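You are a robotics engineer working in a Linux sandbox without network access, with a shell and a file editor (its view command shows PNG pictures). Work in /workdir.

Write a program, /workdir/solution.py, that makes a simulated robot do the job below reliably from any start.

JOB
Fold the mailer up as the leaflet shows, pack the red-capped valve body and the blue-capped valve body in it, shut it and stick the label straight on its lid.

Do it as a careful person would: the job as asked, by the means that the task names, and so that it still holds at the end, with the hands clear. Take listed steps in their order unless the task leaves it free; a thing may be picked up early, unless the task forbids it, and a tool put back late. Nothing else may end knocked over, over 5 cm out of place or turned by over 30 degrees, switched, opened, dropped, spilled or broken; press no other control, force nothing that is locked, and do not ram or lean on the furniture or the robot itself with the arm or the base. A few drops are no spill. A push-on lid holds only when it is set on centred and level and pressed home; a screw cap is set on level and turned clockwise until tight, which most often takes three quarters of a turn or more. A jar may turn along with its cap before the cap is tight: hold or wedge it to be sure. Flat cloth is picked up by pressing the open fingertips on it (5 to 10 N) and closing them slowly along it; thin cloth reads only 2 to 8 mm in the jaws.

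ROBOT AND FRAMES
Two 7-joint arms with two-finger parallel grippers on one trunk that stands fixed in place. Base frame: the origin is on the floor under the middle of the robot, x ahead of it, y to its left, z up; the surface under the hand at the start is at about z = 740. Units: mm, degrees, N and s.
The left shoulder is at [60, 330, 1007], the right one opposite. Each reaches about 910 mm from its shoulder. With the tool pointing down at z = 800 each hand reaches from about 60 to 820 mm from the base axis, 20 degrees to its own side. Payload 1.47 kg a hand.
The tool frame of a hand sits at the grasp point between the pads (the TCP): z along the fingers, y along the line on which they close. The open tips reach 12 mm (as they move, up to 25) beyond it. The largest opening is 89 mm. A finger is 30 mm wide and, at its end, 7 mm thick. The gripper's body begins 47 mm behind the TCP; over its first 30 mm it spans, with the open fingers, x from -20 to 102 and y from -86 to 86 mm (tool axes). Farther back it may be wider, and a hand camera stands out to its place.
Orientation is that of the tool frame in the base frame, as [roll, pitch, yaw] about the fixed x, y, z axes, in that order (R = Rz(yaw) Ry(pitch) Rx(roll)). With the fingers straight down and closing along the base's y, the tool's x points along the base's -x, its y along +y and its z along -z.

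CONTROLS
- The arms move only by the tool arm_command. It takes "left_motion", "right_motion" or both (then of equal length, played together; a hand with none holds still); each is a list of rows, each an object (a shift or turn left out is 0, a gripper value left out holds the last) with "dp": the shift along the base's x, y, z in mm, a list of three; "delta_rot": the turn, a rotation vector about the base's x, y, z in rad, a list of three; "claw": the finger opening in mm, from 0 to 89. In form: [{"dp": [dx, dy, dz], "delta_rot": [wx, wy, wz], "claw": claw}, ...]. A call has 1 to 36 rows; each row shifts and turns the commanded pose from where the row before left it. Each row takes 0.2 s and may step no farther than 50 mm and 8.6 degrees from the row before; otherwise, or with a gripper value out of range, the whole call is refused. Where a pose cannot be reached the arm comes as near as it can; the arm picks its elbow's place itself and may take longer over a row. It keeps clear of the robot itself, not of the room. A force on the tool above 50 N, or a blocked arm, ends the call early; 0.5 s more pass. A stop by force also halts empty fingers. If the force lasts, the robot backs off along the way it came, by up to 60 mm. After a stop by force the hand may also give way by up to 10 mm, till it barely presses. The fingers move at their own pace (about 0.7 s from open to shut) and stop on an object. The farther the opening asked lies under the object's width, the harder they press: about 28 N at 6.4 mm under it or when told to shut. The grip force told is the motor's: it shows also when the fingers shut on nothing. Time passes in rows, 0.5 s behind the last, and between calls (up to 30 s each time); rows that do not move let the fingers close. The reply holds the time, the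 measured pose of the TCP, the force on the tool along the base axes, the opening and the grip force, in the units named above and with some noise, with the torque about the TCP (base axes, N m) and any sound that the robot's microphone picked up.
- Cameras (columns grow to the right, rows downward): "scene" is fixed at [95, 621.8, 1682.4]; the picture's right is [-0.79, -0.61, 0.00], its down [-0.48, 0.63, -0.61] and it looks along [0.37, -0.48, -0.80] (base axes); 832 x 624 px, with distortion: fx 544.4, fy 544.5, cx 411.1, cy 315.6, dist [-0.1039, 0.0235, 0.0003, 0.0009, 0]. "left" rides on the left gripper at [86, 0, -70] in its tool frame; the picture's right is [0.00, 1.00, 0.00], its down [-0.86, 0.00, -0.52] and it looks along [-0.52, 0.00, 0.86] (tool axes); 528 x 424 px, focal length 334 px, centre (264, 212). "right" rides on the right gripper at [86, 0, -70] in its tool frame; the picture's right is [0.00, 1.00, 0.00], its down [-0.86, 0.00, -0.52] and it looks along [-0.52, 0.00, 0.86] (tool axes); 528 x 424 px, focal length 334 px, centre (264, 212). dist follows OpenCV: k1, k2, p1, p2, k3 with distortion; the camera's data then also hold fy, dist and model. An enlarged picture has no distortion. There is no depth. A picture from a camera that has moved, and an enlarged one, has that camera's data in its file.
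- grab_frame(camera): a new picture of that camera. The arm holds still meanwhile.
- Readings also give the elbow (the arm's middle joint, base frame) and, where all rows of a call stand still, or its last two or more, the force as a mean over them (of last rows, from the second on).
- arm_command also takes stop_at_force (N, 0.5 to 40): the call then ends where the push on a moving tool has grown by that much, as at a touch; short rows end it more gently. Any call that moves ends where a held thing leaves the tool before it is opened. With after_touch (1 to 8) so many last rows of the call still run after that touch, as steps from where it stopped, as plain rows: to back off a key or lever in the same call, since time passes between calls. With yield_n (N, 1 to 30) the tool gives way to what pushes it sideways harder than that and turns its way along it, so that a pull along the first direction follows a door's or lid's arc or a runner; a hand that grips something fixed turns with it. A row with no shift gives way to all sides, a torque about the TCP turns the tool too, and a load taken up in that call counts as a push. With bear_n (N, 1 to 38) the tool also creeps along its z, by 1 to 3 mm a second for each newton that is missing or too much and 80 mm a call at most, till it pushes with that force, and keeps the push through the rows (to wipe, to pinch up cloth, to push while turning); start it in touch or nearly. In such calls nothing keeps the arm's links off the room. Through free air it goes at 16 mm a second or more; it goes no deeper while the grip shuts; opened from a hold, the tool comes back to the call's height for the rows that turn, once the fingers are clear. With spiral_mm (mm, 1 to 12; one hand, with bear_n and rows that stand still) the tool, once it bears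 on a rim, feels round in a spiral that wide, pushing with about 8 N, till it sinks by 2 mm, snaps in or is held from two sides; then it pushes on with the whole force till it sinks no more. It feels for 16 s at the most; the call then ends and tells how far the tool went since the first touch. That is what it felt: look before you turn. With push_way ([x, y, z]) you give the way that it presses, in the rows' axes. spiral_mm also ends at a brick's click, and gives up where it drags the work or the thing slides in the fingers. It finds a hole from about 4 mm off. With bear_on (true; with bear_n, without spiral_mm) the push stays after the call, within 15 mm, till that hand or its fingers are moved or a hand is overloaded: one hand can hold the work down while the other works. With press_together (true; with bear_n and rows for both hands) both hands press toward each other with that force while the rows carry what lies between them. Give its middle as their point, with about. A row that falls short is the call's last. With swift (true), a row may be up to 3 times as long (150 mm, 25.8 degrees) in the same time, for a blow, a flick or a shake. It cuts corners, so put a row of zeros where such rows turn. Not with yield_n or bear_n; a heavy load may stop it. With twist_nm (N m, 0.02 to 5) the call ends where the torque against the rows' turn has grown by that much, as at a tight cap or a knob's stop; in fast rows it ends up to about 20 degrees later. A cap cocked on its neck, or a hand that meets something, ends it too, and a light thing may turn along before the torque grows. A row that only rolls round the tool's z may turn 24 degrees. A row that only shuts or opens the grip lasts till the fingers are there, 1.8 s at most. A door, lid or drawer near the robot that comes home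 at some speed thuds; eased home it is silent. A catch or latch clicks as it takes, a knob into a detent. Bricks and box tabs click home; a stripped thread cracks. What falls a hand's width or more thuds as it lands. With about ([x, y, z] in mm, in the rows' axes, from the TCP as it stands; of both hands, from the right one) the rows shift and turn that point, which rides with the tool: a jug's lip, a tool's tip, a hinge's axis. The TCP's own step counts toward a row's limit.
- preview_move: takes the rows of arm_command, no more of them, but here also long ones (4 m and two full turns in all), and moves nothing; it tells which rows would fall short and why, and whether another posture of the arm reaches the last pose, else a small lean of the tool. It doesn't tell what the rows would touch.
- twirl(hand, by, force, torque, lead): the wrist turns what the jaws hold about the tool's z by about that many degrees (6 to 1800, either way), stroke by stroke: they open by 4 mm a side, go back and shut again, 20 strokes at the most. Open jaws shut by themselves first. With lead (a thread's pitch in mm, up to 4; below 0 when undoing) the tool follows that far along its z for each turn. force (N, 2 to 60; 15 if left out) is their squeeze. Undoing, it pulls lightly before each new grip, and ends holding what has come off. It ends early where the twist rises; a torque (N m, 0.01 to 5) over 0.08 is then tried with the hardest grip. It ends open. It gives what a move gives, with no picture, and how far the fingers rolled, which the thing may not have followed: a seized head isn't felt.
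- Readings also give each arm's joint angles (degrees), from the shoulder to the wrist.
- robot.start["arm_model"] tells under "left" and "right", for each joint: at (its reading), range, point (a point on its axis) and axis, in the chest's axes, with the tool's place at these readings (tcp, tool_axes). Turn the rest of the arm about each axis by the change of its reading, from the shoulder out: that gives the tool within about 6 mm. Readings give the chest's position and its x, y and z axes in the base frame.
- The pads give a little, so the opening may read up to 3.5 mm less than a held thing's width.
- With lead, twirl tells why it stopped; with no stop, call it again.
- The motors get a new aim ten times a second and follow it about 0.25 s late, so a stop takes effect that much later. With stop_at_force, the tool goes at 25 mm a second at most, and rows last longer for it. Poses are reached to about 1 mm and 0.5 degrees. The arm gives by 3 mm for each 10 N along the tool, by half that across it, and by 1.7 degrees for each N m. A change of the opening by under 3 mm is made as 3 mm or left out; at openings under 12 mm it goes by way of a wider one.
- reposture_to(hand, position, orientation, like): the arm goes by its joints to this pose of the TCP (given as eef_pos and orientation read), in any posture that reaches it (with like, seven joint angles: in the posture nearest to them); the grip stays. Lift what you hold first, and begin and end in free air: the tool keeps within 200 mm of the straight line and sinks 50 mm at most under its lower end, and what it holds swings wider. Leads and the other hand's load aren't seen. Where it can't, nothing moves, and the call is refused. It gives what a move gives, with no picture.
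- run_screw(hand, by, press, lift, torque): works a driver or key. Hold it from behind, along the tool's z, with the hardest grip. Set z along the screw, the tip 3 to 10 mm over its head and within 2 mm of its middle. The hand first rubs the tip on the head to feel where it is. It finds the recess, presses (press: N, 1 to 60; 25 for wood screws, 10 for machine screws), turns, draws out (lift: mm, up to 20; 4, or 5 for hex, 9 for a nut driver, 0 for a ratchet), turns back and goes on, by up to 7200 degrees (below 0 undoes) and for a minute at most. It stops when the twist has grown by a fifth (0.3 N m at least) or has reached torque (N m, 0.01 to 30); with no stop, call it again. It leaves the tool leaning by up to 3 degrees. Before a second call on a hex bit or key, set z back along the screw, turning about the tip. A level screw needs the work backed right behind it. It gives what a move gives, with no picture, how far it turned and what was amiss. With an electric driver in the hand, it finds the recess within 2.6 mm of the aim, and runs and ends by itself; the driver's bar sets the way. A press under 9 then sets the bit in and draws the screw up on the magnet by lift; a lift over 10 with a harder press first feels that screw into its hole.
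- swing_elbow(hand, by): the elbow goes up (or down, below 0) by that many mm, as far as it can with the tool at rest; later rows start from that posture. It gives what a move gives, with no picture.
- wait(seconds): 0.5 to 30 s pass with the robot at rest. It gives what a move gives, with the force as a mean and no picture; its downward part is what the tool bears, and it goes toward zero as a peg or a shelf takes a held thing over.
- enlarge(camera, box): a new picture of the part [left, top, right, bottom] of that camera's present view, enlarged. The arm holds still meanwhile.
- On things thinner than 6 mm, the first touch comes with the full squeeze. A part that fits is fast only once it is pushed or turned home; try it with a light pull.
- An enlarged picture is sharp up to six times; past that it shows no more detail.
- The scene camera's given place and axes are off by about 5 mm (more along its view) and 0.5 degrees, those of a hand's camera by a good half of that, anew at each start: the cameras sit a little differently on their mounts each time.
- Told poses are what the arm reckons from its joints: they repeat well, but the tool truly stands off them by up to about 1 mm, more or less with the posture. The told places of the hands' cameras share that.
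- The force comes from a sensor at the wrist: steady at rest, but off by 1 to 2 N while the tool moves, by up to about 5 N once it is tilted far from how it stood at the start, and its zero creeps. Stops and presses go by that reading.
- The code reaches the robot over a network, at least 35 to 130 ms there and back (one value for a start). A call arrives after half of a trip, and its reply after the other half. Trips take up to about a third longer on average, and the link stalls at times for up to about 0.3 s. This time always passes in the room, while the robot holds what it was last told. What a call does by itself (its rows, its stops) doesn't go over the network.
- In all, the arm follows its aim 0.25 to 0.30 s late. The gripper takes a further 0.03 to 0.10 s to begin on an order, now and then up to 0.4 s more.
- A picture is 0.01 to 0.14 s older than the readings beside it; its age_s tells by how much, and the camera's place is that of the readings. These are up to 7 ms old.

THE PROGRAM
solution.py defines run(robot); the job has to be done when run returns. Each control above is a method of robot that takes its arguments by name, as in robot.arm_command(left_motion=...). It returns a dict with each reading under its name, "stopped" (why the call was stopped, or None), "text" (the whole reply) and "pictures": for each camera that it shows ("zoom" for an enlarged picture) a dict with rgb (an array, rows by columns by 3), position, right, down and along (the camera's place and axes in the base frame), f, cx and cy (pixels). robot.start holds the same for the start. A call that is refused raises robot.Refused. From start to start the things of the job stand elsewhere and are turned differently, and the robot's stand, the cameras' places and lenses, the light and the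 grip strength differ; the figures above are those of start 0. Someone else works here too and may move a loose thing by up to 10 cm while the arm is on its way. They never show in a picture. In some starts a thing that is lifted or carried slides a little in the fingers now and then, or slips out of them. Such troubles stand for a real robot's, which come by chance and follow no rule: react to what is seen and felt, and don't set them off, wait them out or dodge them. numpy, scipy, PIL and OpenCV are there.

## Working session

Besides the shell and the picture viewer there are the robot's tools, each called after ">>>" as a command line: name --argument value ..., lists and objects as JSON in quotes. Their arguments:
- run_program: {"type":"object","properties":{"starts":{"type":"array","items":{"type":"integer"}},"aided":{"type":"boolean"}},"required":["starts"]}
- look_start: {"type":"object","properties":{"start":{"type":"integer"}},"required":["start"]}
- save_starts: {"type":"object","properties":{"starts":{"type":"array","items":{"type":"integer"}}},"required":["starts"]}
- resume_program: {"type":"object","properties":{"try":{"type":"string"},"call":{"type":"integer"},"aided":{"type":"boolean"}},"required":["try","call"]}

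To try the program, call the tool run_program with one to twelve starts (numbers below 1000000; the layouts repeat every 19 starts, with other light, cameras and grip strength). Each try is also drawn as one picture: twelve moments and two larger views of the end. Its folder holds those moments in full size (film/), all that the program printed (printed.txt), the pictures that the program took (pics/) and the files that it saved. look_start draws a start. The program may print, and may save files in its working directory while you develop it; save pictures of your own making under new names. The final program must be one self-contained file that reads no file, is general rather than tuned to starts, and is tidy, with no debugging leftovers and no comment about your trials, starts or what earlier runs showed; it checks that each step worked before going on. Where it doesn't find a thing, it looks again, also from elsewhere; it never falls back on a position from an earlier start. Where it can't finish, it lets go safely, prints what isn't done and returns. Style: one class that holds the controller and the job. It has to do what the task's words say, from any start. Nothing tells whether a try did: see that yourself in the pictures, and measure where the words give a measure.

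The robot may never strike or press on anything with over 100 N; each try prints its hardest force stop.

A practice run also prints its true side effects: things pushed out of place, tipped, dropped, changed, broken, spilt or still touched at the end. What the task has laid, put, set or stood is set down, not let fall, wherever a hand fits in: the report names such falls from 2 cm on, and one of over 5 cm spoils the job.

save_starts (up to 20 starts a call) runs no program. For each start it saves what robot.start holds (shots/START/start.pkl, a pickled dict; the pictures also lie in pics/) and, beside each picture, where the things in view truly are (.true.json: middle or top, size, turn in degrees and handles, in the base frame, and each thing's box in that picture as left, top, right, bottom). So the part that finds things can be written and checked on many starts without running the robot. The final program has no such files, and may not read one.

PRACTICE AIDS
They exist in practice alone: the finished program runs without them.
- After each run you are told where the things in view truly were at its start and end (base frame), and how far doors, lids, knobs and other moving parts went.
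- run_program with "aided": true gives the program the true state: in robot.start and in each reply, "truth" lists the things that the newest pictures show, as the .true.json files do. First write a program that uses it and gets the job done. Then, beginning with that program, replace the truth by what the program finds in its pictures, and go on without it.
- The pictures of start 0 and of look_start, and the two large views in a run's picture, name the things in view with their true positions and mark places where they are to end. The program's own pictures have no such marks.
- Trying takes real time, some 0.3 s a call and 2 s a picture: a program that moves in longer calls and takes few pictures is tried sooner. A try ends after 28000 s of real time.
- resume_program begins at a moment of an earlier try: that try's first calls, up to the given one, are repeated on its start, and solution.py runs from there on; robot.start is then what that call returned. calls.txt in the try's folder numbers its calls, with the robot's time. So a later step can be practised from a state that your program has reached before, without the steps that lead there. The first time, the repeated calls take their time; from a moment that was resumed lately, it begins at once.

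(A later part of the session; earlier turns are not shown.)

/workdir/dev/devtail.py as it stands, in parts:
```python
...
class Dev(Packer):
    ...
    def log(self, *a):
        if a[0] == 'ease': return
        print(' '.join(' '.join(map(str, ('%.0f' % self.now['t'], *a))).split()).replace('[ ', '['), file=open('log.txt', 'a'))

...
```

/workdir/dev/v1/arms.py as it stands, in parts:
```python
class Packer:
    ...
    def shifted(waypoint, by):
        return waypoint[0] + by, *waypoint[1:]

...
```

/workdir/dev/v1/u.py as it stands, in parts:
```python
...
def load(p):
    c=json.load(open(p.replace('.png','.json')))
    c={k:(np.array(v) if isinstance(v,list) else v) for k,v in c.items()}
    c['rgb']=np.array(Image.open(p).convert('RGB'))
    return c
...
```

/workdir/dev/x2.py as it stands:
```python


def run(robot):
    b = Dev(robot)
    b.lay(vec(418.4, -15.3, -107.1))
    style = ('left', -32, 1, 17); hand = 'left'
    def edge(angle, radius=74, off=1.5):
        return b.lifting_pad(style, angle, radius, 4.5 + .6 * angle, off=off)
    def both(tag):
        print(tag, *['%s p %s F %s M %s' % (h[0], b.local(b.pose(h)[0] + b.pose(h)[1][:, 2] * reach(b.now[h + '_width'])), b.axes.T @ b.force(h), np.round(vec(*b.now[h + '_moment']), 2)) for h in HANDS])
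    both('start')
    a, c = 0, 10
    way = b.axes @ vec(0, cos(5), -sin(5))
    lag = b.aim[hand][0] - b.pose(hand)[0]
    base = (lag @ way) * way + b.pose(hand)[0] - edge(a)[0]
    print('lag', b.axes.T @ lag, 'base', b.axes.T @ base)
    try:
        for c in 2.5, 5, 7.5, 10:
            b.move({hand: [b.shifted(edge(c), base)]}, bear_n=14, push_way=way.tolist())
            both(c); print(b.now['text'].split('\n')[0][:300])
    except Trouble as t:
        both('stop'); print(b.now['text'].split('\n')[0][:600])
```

>>> resume_program --try "072_start15" --call 73 --aided true

```text
start 15: the program ran to its end; ended at 112 s after 4 calls; force stops 0; side effects: fo box is still touched; fo box front is still touched; picture: runs/073_start15/film.png
truly, at the start (base frame, mm): mailer middle [418.0, -15.0, 741.0], turned -107.0 degrees; red-capped valve body middle [354.0, 327.0, 767.0], turned -128.0 degrees; mailer inside top [422.0, -16.0, 743.0], turned -107.0 degrees; blue-capped valve body middle [555.0, 299.0, 767.0], turned 30.0 degrees; label middle [525.0, -447.0, 815.0], turned -53.0 degrees; mailer right back ear middle [459.0, -159.0, 741.0], turned to 0.0 degrees (shut 90.0, open 0.0); mailer right outer wall middle [375.0, -155.0, 741.0], turned to -0.0 degrees (shut 90.0, open 0.0); mailer back wall middle [499.0, -40.0, 741.0], turned to -0.0 degrees (shut 90.0, open 0.0); mailer right wall top middle [363.0, -194.0, 741.0], turned to 0.0 degrees (shut 90.0, open 0.0); mailer right lid wing middle [538.0, -183.0, 741.0], turned to 0.0 degrees (shut 90.0, open 0.0); mailer right inner wall middle [351.0, -232.0, 741.0], turned to 0.0 degrees (shut 90.0, open 0.0); mailer right front ear middle [302.0, -110.0, 741.0], turned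 to -0.0 degrees (shut 90.0, open 0.0); mailer lid middle [577.0, -65.0, 741.0], turned to -0.0 degrees (shut 90.0, open 0.0); mailer front wall middle [338.0, 10.0, 741.0], turned to -0.0 degrees (shut 90.0, open 0.0); mailer left wall top middle [474.0, 163.0, 741.0], turned to 0.0 degrees (shut 90.0, open 0.0); mailer left outer wall middle [462.0, 124.0, 741.0], turned to -0.0 degrees (shut 90.0, open 0.0)
truly, at the end (base frame, mm): mailer middle [419.0, -15.0, 741.0], turned -108.0 degrees; red-capped valve body middle [381.0, 398.0, 767.0], turned -128.0 degrees; mailer inside top [423.0, -16.0, 743.0], turned -108.0 degrees; blue-capped valve body middle [565.0, 360.0, 767.0], turned 30.0 degrees; label middle [525.0, -447.0, 815.0], turned -53.0 degrees; mailer front wall middle [339.0, 10.0, 748.0], turned to 9.4 degrees (shut 90.0, open 0.0); mailer back wall middle [499.0, -40.0, 741.0], turned to 0.0 degrees (shut 90.0, open 0.0); mailer left front ear middle [378.0, 129.0, 747.0], turned to 0.0 degrees (shut 90.0, open 0.0); mailer left outer wall middle [463.0, 124.0, 741.0], turned to 0.0 degrees (shut 90.0, open 0.0); mailer left back ear middle [535.0, 80.0, 741.0], turned to 0.0 degrees (shut 90.0, open 0.0); mailer left wall top middle [475.0, 163.0, 742.0], turned to -0.0 degrees (shut 90.0, open 0.0); mailer right front ear middle [303.0, -110.0, 747.0], turned to 0.0 degrees (shut 90.0, open 0.0); mailer lid middle [578.0, -65.0, 742.0], turned to -0.0 degrees (shut 90.0, open 0.0); mailer right back ear middle [460.0, -159.0, 742.0], turned to 0.0 degrees (shut 90.0, open 0.0); mailer left lid wing middle [613.0, 54.0, 742.0], turned to 0.0 degrees (shut 90.0, open 0.0); mailer left inner wall middle [487.0, 201.0, 742.0], turned to -0.0 degrees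 (shut 90.0, open 0.0)
truly, parts that move: mailer right back ear turns from 90 (shut) to 0 (open) degrees: 0 at the start, 0 to 0 on the way, 0 at the end; mailer right outer wall turns from 90 (shut) to 0 (open) degrees: -0 at the start, -0 to -0 on the way, 0 at the end; mailer back wall turns from 90 (shut) to 0 (open) degrees: -0 at the start, -0 to -0 on the way, 0 at the end; mailer right wall top turns from 90 (shut) to 0 (open) degrees: 0 at the start, 0 to 0 on the way, 0 at the end; mailer right lid wing turns from 90 (shut) to 0 (open) degrees: 0 at the start, 0 to 0 on the way, 0 at the end; mailer right inner wall turns from 90 (shut) to 0 (open) degrees: 0 at the start, 0 to 0 on the way, 0 at the end; mailer right front ear turns from 90 (shut) to 0 (open) degrees: -0 at the start, -0 to -0 on the way, 0 at the end; mailer lid turns from 90 (shut) to 0 (open) degrees: -0 at the start, -0 to -0 on the way, -0 at the end
start l p [-31.7 -97.9   2. ] F [-2.7 -9.2 11.4] M [ 0.1  0.5 -0.1] r p [-30.2  -4.3   6.5] F [ 5.2 -1.  36.4] M [-0.6 -0.3  0. ]
lag [ 0.4  1.5 -3.5] base [0.3 3.  1.4]
2.5 l p [-31.5 -98.    4.1] F [ 2.3 -9.6 -0.5] M [0.  0.2 0. ] r p [-30.2  -4.3   6.5] F [ 5.1 -0.4 36.3] M [-0.6 -0.2  0. ]
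t: 109.2
5 l p [-31.7 -97.3   7.7] F [  1.5 -12.3  -0.3] M [ 0.   0.3 -0. ] r p [-30.3  -4.1   6.5] F [ 4.8 -0.4 36.2] M [-0.6 -0.2 -0. ]
t: 110.0
7.5 l p [-31.9 -96.5  13.4] F [  0.3 -12.3  -0.7] M [-0.   0.3 -0.1] r p [-30.3  -4.    6.5] F [ 5.3 -0.7 36.8] M [-0.6 -0.3 -0.1]
t: 110.9
10 l p [-31.6 -96.2  16.7] F [  0.8 -12.6  -0.8] M [ 0.1  0.3 -0.1] r p [-30.4  -3.9   6.5] F [ 5.1 -0.4 36.5] M [-0.6 -0.3 -0. ]
t: 111.7
```

```bash
cd /workdir; python3 - <<'P'
s=open('dev/x2.py').read()
s=s.replace("for c in 2.5, 5, 7.5, 10:","for c in 10,:").replace("[b.shifted(edge(c), base)]","[b.shifted(edge(c), base) for c in (2.5, 5, 7.5, 10)]").replace("print(b.now['text'].split('\\n')[0][:300])","print([l for l in b.now['text'].split('\\n') if 'stop' in l])").replace("print(b.now['text'].split('\\n')[0][:600])","print([l for l in b.now['text'].split('\\n') if 'stop' in l])")
open('dev/x2.py','w').write(s)
P
dev/b x2.py
```

```text
(no output)
```

>>> resume_program --try "072_start15" --call 73

```text
start 15: the program ran to its end; ended at 110 s after 1 calls; force stops 0; side effects: fo box is still touched; fo box front is still touched; picture: runs/074_start15/film.png
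truly, at the start (base frame, mm): mailer middle [418.0, -15.0, 741.0], turned -107.0 degrees; red-capped valve body middle [354.0, 327.0, 767.0], turned -128.0 degrees; mailer inside top [422.0, -16.0, 743.0], turned -107.0 degrees; blue-capped valve body middle [555.0, 299.0, 767.0], turned 30.0 degrees; label middle [525.0, -447.0, 815.0], turned -53.0 degrees; mailer right back ear middle [459.0, -159.0, 741.0], turned to 0.0 degrees (shut 90.0, open 0.0); mailer right outer wall middle [375.0, -155.0, 741.0], turned to -0.0 degrees (shut 90.0, open 0.0); mailer back wall middle [499.0, -40.0, 741.0], turned to -0.0 degrees (shut 90.0, open 0.0); mailer right wall top middle [363.0, -194.0, 741.0], turned to 0.0 degrees (shut 90.0, open 0.0); mailer right lid wing middle [538.0, -183.0, 741.0], turned to 0.0 degrees (shut 90.0, open 0.0); mailer right inner wall middle [351.0, -232.0, 741.0], turned to 0.0 degrees (shut 90.0, open 0.0); mailer right front ear middle [302.0, -110.0, 741.0], turned to -0.0 degrees (shut 90.0, open 0.0); mailer lid middle [577.0, -65.0, 741.0], turned to -0.0 degrees (shut 90.0, open 0.0); mailer front wall middle [338.0, 10.0, 741.0], turned to -0.0 degrees (shut 90.0, open 0.0); mailer left wall top middle [474.0, 163.0, 741.0], turned to 0.0 degrees (shut 90.0, open 0.0); mailer left outer wall middle [462.0, 124.0, 741.0], turned to -0.0 degrees (shut 90.0, open 0.0)
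truly, at the end (base frame, mm): mailer middle [419.0, -15.0, 741.0], turned -108.0 degrees; red-capped valve body middle [381.0, 398.0, 767.0], turned -128.0 degrees; mailer inside top [423.0, -16.0, 743.0], turned -108.0 degrees; blue-capped valve body middle [565.0, 360.0, 767.0], turned 30.0 degrees; label middle [525.0, -447.0, 815.0], turned -53.0 degrees; mailer front wall middle [340.0, 10.0, 746.0], turned to 6.5 degrees (shut 90.0, open 0.0); mailer back wall middle [500.0, -41.0, 741.0], turned to 0.0 degrees (shut 90.0, open 0.0); mailer left front ear middle [379.0, 129.0, 746.0], turned to 0.0 degrees (shut 90.0, open 0.0); mailer left outer wall middle [464.0, 124.0, 741.0], turned to 0.0 degrees (shut 90.0, open 0.0); mailer left back ear middle [536.0, 79.0, 742.0], turned to 0.0 degrees (shut 90.0, open 0.0); mailer left wall top middle [476.0, 163.0, 742.0], turned to -0.0 degrees (shut 90.0, open 0.0); mailer right front ear middle [303.0, -109.0, 746.0], turned to 0.0 degrees (shut 90.0, open 0.0); mailer lid middle [578.0, -66.0, 742.0], turned to -0.0 degrees (shut 90.0, open 0.0); mailer right back ear middle [460.0, -159.0, 742.0], turned to 0.0 degrees (shut 90.0, open 0.0); mailer left lid wing middle [614.0, 53.0, 742.0], turned to 0.0 degrees (shut 90.0, open 0.0); mailer left inner wall middle [488.0, 201.0, 742.0], turned to -0.0 degrees (shut 90.0, open 0.0)
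truly, parts that move: mailer right back ear turns from 90 (shut) to 0 (open) degrees: 0 at the start, 0 to 0 on the way, 0 at the end; mailer right outer wall turns from 90 (shut) to 0 (open) degrees: -0 at the start, -0 to -0 on the way, -0 at the end; mailer back wall turns from 90 (shut) to 0 (open) degrees: -0 at the start, -0 to -0 on the way, 0 at the end; mailer right wall top turns from 90 (shut) to 0 (open) degrees: 0 at the start, 0 to 0 on the way, 0 at the end; mailer right lid wing turns from 90 (shut) to 0 (open) degrees: 0 at the start, 0 to 0 on the way, 0 at the end; mailer right inner wall turns from 90 (shut) to 0 (open) degrees: 0 at the start, 0 to 0 on the way, 0 at the end; mailer right front ear turns from 90 (shut) to 0 (open) degrees: -0 at the start, -0 to -0 on the way, 0 at the end; mailer lid turns from 90 (shut) to 0 (open) degrees: -0 at the start, -0 to -0 on the way, -0 at the end
start l p [-31.7 -97.9   2. ] F [-2.7 -9.2 11.4] M [ 0.1  0.5 -0.1] r p [-30.2  -4.3   6.5] F [ 5.2 -1.  36.4] M [-0.6 -0.3  0. ]
lag [ 0.4  1.5 -3.5] base [0.3 3.  1.4]
10 l p [-32.4 -96.1  12.9] F [  1.1 -14.4  -0.3] M [-0.   0.3 -0. ] r p [-30.5  -3.1   6.4] F [ 4.2  0.8 35.1] M [-0.6 -0.2 -0.1]
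[]
```

```bash
cd /workdir; ls runs | head -8 | tr '\n' ' '; ls runs/001*/pics runs/002*/pics 2>/dev/null | grep png | tr '\n' ' '; ls *.png 2>/dev/null; cat dev/mk dev/g; cat dev/mont.py
```

```text
002_start7 003_start7 004_start0 005_start0 006_start0 007_start0 008_start0 009_start0 000_left.png 000_right.png 000_scene.png 001_zoom.png #!/bin/bash
cd /workdir/dev; cat "$@" > ../solution.py; python3 -m py_compile ../solution.py
#!/bin/bash
PYTHONPATH=/workdir/dev:$PYTHONPATH python3 "$@"
import sys
from PIL import Image
def mont(fs,out,cols=3,w=None,gain=1):
    ims=[Image.open(f).convert('RGB') for f in fs]
    w=w or ims[0].width; h=int(w*ims[0].height/ims[0].width)
    rows=(len(ims)+cols-1)//cols
    W=Image.new('RGB',(w*cols,h*rows))
    for j,im in enumerate(ims): W.paste(im.resize((w,h),Image.LANCZOS).point(lambda v:min(255,int(255*(v/255)**(1/gain)))),((j%cols)*w,(j//cols)*h))
    W.save(out)
if __name__=='__main__':
    mont(sys.argv[4:],'/tmp/m.png',int(sys.argv[1]),int(sys.argv[2]),float(sys.argv[3]))
```

```bash
cd /workdir; ls runs/00*/pics/*zoom.png | head -5; ls runs | head -3; python3 - <<'P'
import pickle,numpy as np,cv2,sys
sys.path.insert(0,'dev')
vs=pickle.load(open('runs/072_start15/views.pkl','rb'))
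for i,v in enumerate(vs[:12]): print(i,v['hand'],v['position'].round(),v['t'])
P
```

```text
runs/002_start7/pics/001_zoom.png
runs/003_start7/pics/001_zoom.png
runs/003_start7/pics/002_zoom.png
runs/003_start7/pics/003_zoom.png
runs/003_start7/pics/004_zoom.png
002_start7
003_start7
004_start0
0 left [ 480.  388. 1278.] 8.7
1 right [ 479. -388. 1277.] 16.5
2 left [ 465.  117. 1114.] 19.6
3 left [ 465.    0. 1140.] 25.8
4 left [ 494.  376. 1284.] 30.3
5 right [ 467. -174. 1114.] 34.1
6 right [ 466.  -56. 1140.] 40.0
7 right [ 493. -376. 1284.] 44.5
8 left [ 349.  236. 1006.] 51.5
9 left [348. 236. 921.] 52.8
10 left [ 375.  305. 1001.] 61.5
11 left [ 535.  225. 1006.] 67.3
```

```bash
cd /workdir; python3 dev/mont.py 2 700 1 runs/003_start7/pics/00[1-4]_zoom.png
```

```text
(no output)
```

View /tmp/m.png

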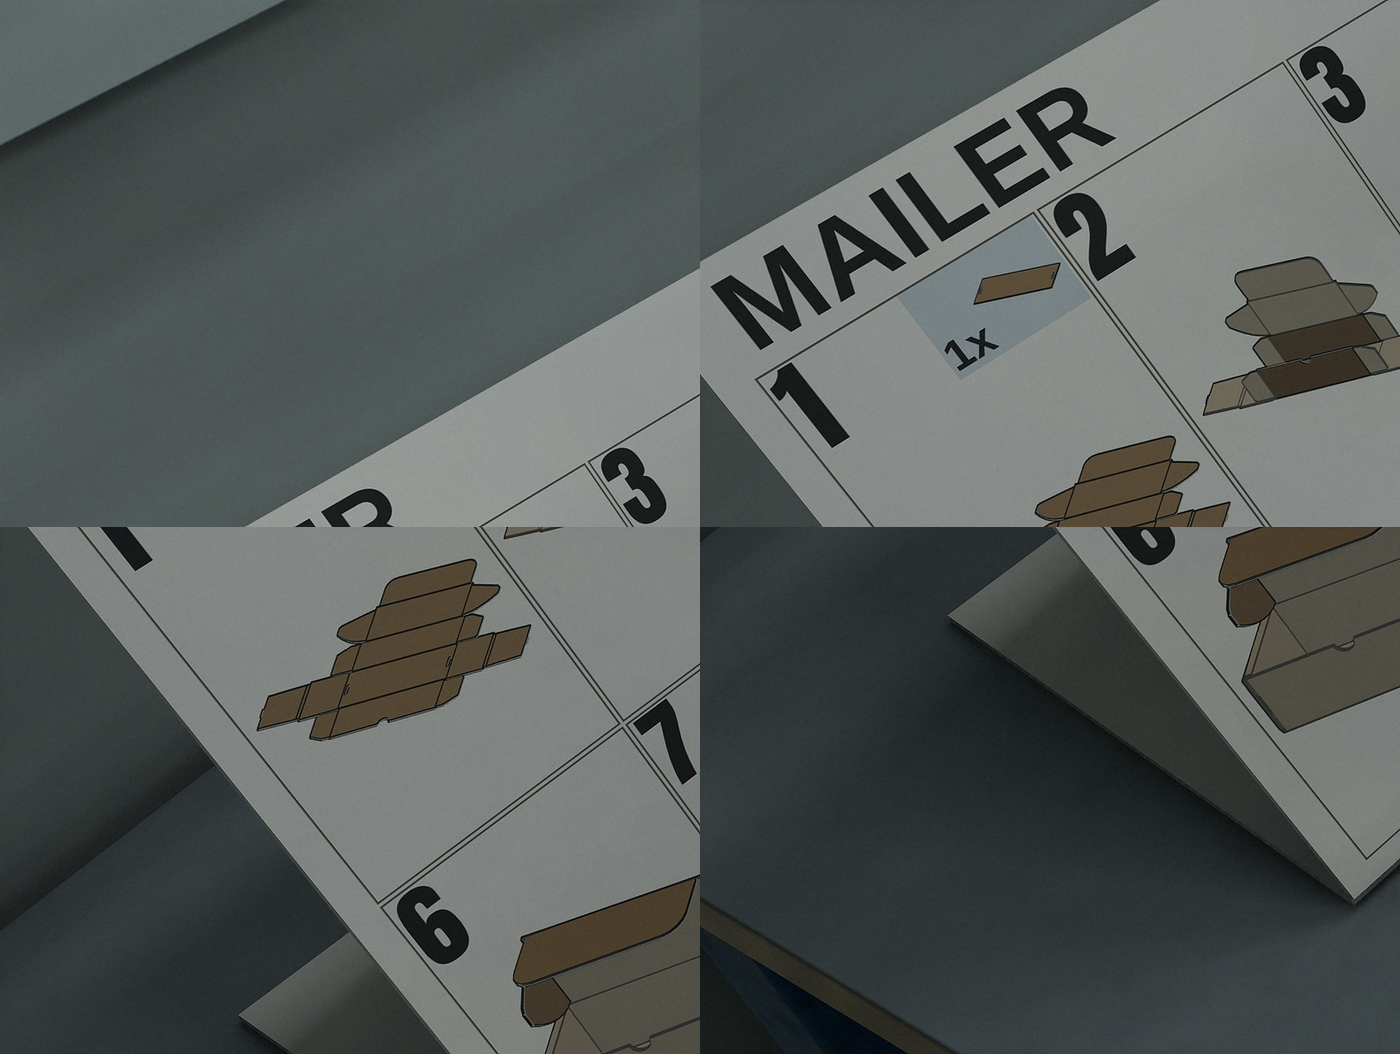

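```bash
cd /workdir; ls runs/003_start7/pics/*zoom.png | wc -l; ls /tmp/*.png | head -30 | tr '\n' ' '; python3 - <<'P'
import json,glob,numpy as np,cv2
from PIL import Image
fs=sorted(glob.glob('runs/003_start7/pics/*_zoom.json'))
c=json.load(open('runs/003_start7/pics/000_scene.json')); print(list(c)); print(list(json.load(open(fs[0]))))
P
```

```text
27
/tmp/lay.png /tmp/leaf.png /tmp/m.png /tmp/m0.png /tmp/m1.png /tmp/o.png /tmp/s0.png /tmp/s1.png /tmp/s2.png ['position', 'right', 'down', 'along', 'f', 'cx', 'cy', 'fy', 'dist', 'model', 'age_s']
['position', 'right', 'down', 'along', 'f', 'cx', 'cy', 'age_s']
```

```bash
cd /workdir; python3 -c "
from PIL import Image
i=Image.open('/tmp/leaf.png'); print(i.size); i.thumbnail((1500,1000)); i.save('/tmp/m.png')"
```

```text
(1920, 1200)
```

View /tmp/m.png

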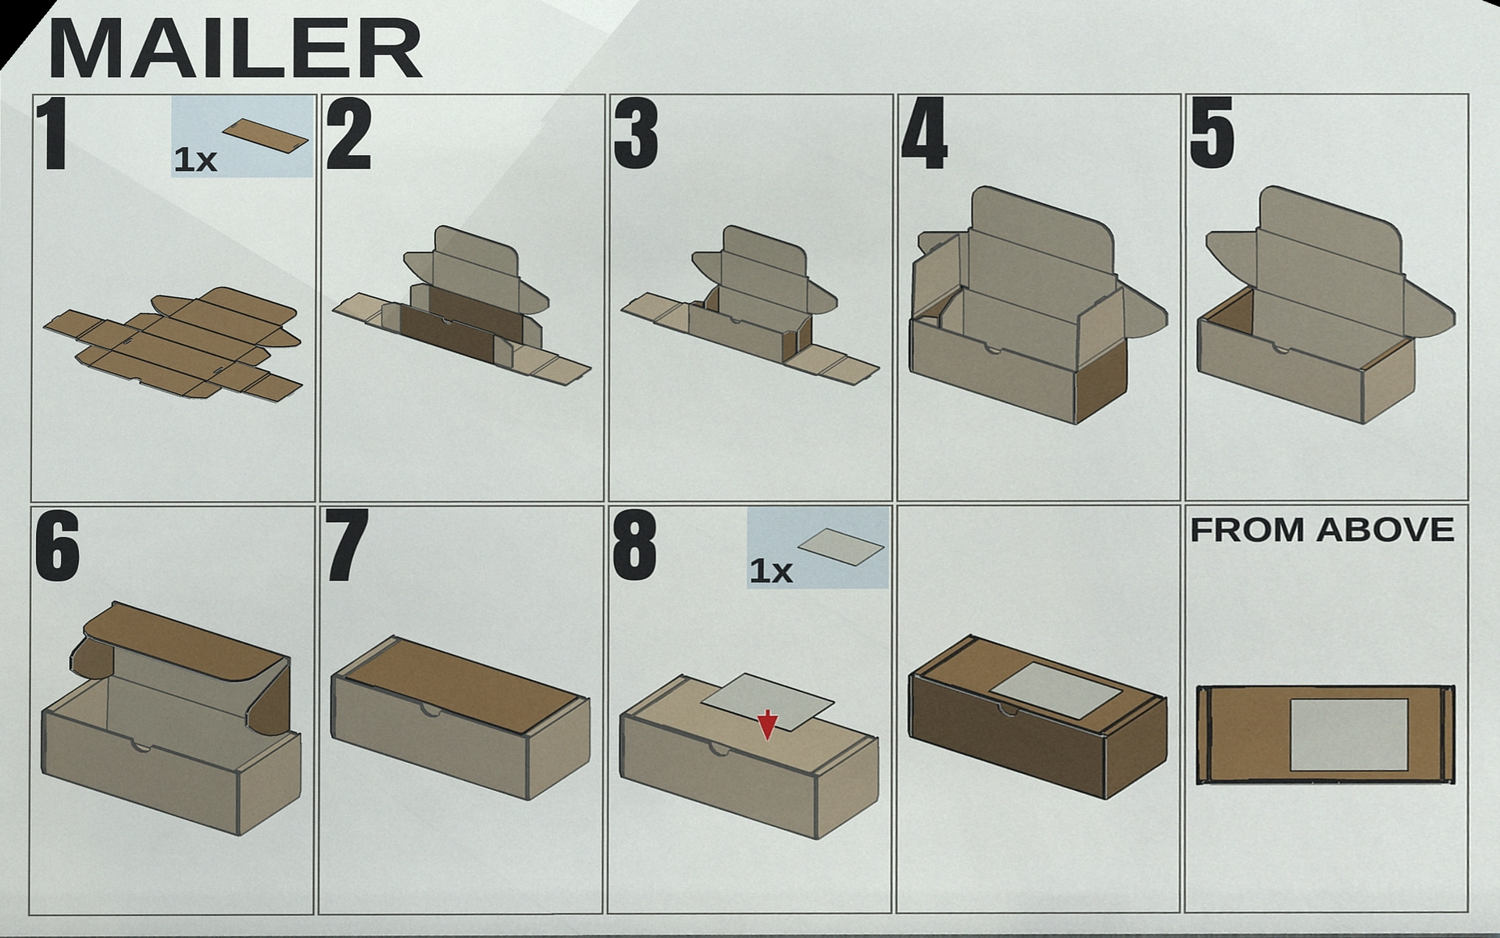

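```bash
cd /workdir; python3 - <<'P'
import glob,re,numpy as np
for d in sorted(glob.glob('runs/07[12]_start*'))+['runs/067_start2']:
    L=open(d+'/log.txt').read().split('\n')
    sl=[l.split()[-1] for l in L if ' slew ' in l]
    lab=[l for l in L if re.match(r'\d+ label \[',l)]
    m=[l for l in L if re.match(r'\d+ match',l)]
    off=[l for l in L if 'label off' in l]
    if not off: continue
    t=np.array(re.findall(r'true \[(.*)\]',lab[-1])[0].split(),float); b=np.array(re.findall(r'true \[(.*)\]',m[-1])[0].split(),float)
    c=((t[0]-b[0])+1j*(t[1]-b[1]))*np.exp(-1j*np.radians(b[2]))
    print(d[5:],sl,'true %.1f %.1f %.0f'%(c.real,c.imag,t[2]-b[2]),'seen',off[-1].split('off')[1],'n',len(lab), 'box',b)
P
dev/ps 13 13 14 072 | cut -c1-110
```

```text
071_start11 ['54'] true 14.1 2.5 -2 seen  [14.1 3.4 0. ] -1.3158678224216658 n 3 box [459. -15. -88.]
071_start6 ['48'] true 16.0 2.7 0 seen  [16.7 3.6 0. ] -0.7708990023909479 n 3 box [458.  82. -89.]
071_start7 ['54'] true 14.1 1.5 0 seen  [13.9 2.8 0. ] 0.09654748472924268 n 3 box [459.  -2. -88.]
071_start8 ['54'] true 17.1 1.4 -2 seen  [16.8 3.2 0. ] -1.653700089131945 n 3 box [459. -38. -88.]
071_start9 ['54'] true 17.0 1.7 0 seen  [15.9 2.9 0. ] -0.9720502797109134 n 4 box [459.  10. -89.]
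072_start10 ['54'] true 13.0 0.5 1 seen  12.0 2.2 1.3 n 3 box [458. 119. -88.]
072_start12 ['54'] true 16.0 1.7 -2 seen  15.5 3.1 -2.0 n 3 box [459. 119. -89.]
072_start13 ['54'] true 16.0 2.7 -3 seen  16.3 3.7 -2.8 n 3 box [460.  95. -89.]
072_start14 ['54'] true 14.1 2.5 -1 seen  13.2 3.6 -1.2 n 3 box [460.  70. -88.]
072_start15 ['44'] true 15.0 1.7 -1 seen  15.6 2.8 -0.9 n 3 box [459.  21. -89.]
072_start17 ['54'] true 14.1 2.8 -1 seen  14.8 3.4 -1.7 n 3 box [461.  58. -89.]
072_start18 ['54'] true 15.0 1.7 0 seen  14.4 2.8 0.2 n 3 box [459. -26. -89.]
067_start2 ['60'] true 13.0 -0.5 1 seen  [13.6 0.4 0. ] 0.506162150237202 n 3 box [460. -14. -88.]
612 #### 13 laying the label on
617 spot label [326.2 -341.6 -68.4] 1.0 true [328. -341. -68.]
623 match [458.7 96.2 -88.8] 0.88 was [460. 94.5 -89. ] true [459. 95. -89.]
623 slew 54
631 r [470.4 -157.9 78.1] F [0.9 -1.1 10.8] w 0.7
639 match [458.8 95.7 -88.9] 0.81 was [458.7 96.2 -88.8] true [459. 95. -89.]
639 label [460.6 78.4 -85.8] 0.57 true [460. 77. -85.]
640 match [459. 95.9 -88.9] 0.82 was [458.8 95.7 -88.9] true [459. 95. -89.]
640 label [460.8 78.1 -89.6] 0.59 true [460. 78. -88.]
644 r [41.8 -28.8 91.5] F [0.7 -0.6 0.7] w 0.4
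644 true [460. 78. -88.]
656 l [-3.4 6.5 80.5] F [-1.9 -2.3 7.9] w 0.0
664 end 460,95,741/-89/0 bw=91 fw=89 liw=97 llw=92 lwt=82 l=92 riw=97 rwt=82 tf=88
666 #### 14 pressing the label on
669 l [21.5 1.5 76.6] F [-2.4 -4. 8.7] w 0.0
673 l [51.8 1.3 76.3] F [-2.9 -3.8 8.8] w 0.0
677 l [-16.2 1.3 76.4] F [-0.4 -3.7 7.9] w 0.0
685 match [459.5 95.9 -88.9] 0.89 was [459. 95.9 -88.9] true [460. 95. -89.]
685 label [463.6 79.6 -91.7] 1.0 true [463. 79. -92.]
686 label off 16.3 3.7 -2.8
686 end 460,95,741/-89/0 bw=91 fw=89 liw=97 llw=92 lwt=82 l=92 riw=97 rlw=92 rwt=82 tf=88
```

```bash
cd /workdir; dev/ps 10 1 1 072 | head -16 | cut -c1-140; grep -H "packed" runs/07[12]_start*/log.txt | sed 's/runs.//; s/.log.txt//' | awk '{printf "%s %s %s %s %.0f | ", $1,$3,$4,"",$NF; if (NR%3==0) print ""}'; echo; cat runs/07[12]_start*/printed.txt | sort | uniq -c
```

```text
48 #### 1 raising the front wall
48 place back wall [385. 176.5 -100. ] room 47.0
48 place sides [430. 180. -96.] room 137.0
48 park red valve [680.2 420. ]
52 spot red valve [642.5 296.1 -14.6] 0.88 true [642.8 296.2 -14. ]
54 spot red valve [642.3 294.5 -14.5] 0.7 true [642.8 296.2 -14. ]
57 red valve l [-137.5 235. 33.5] F [0. -0.1 -0.1] w 30.8
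60 put l [-266.5 261.6 45.9] F [0.7 0.4 0.5] w 30.4
62 spot red valve [676. 404.9 -20.8] 0.88 true [676.1 403.7 -21. ]
62 park blue valve [620.5 490. ]
68 spot blue valve [591.1 443.7 -89.9] 0.82 true [590.5 443. -90. ]
70 spot blue valve [590.6 441.8 -89.7] 0.71 true [590.5 443. -90. ]
73 blue valve l [-279.7 169.3 33.9] F [-0.6 0.7 -0.4] w 30.4
77 put l [-330.7 195.2 33.9] F [0.3 0.3 -2.2] w 30.4
79 spot blue valve [620.7 491.8 -89.8] 0.8 true [620.5 491.2 -89. ]
82 style ('left', 70, 1, 17) 8.214089266640842
071_start11:390 [41. -6.  0 | 071_start11:418 [-48.3 15.  -0 | 071_start6:411 [42.2 -6.3  6 | 
071_start6:438 [-45.6 15.6  1 | 071_start7:397 [44.1 20.4  0 | 071_start7:426 [-43. 18.5  0 | 
071_start8:392 [38.7 -5.3  0 | 071_start8:423 [-47.3 14.8  0 | 071_start9:413 [41.5 19.4  -0 | 
071_start9:439 [-43.9 -5.9  0 | 072_start10:552 [40. 19.2  -4 | 072_start10:581 [-46.7 16.3  1 | 
072_start12:439 [39.3 -5.9  1 | 072_start12:469 [-43.3 19.  -1 | 072_start13:398 [41.3 -4.5  -0 | 
072_start13:424 [-48.1 -5.9  1 | 072_start14:416 [37.8 -5.8  9 | 072_start14:443 [-44.6 19.2  -1 | 
072_start15:448 [37.6 15.5  0 | 072_start15:474 [-46.4 -8.9  -0 | 072_start16:445 [41.9 17.9  0 | 
072_start16:471 [-47. 13.9  -1 | 072_start17:426 [39.2 14.8  -0 | 072_start17:454 [-45.7 18.5  -1 | 
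072_start18:447 [44. 19.4  0 | 072_start18:478 [-43.9 19.  -0 | 
      1 NOT DONE laying the label on
      1 TROUBLE raising the front wall an arm does not reach
      1 Trouble in laying the label on: an arm does not reach.
      2 Trouble in laying the label on: the label is not to be seen.
      2 Trouble in raising the front wall: a hand meets something.
      1 Trouble in rolling the right side over: the tab does not go into its slot.
```

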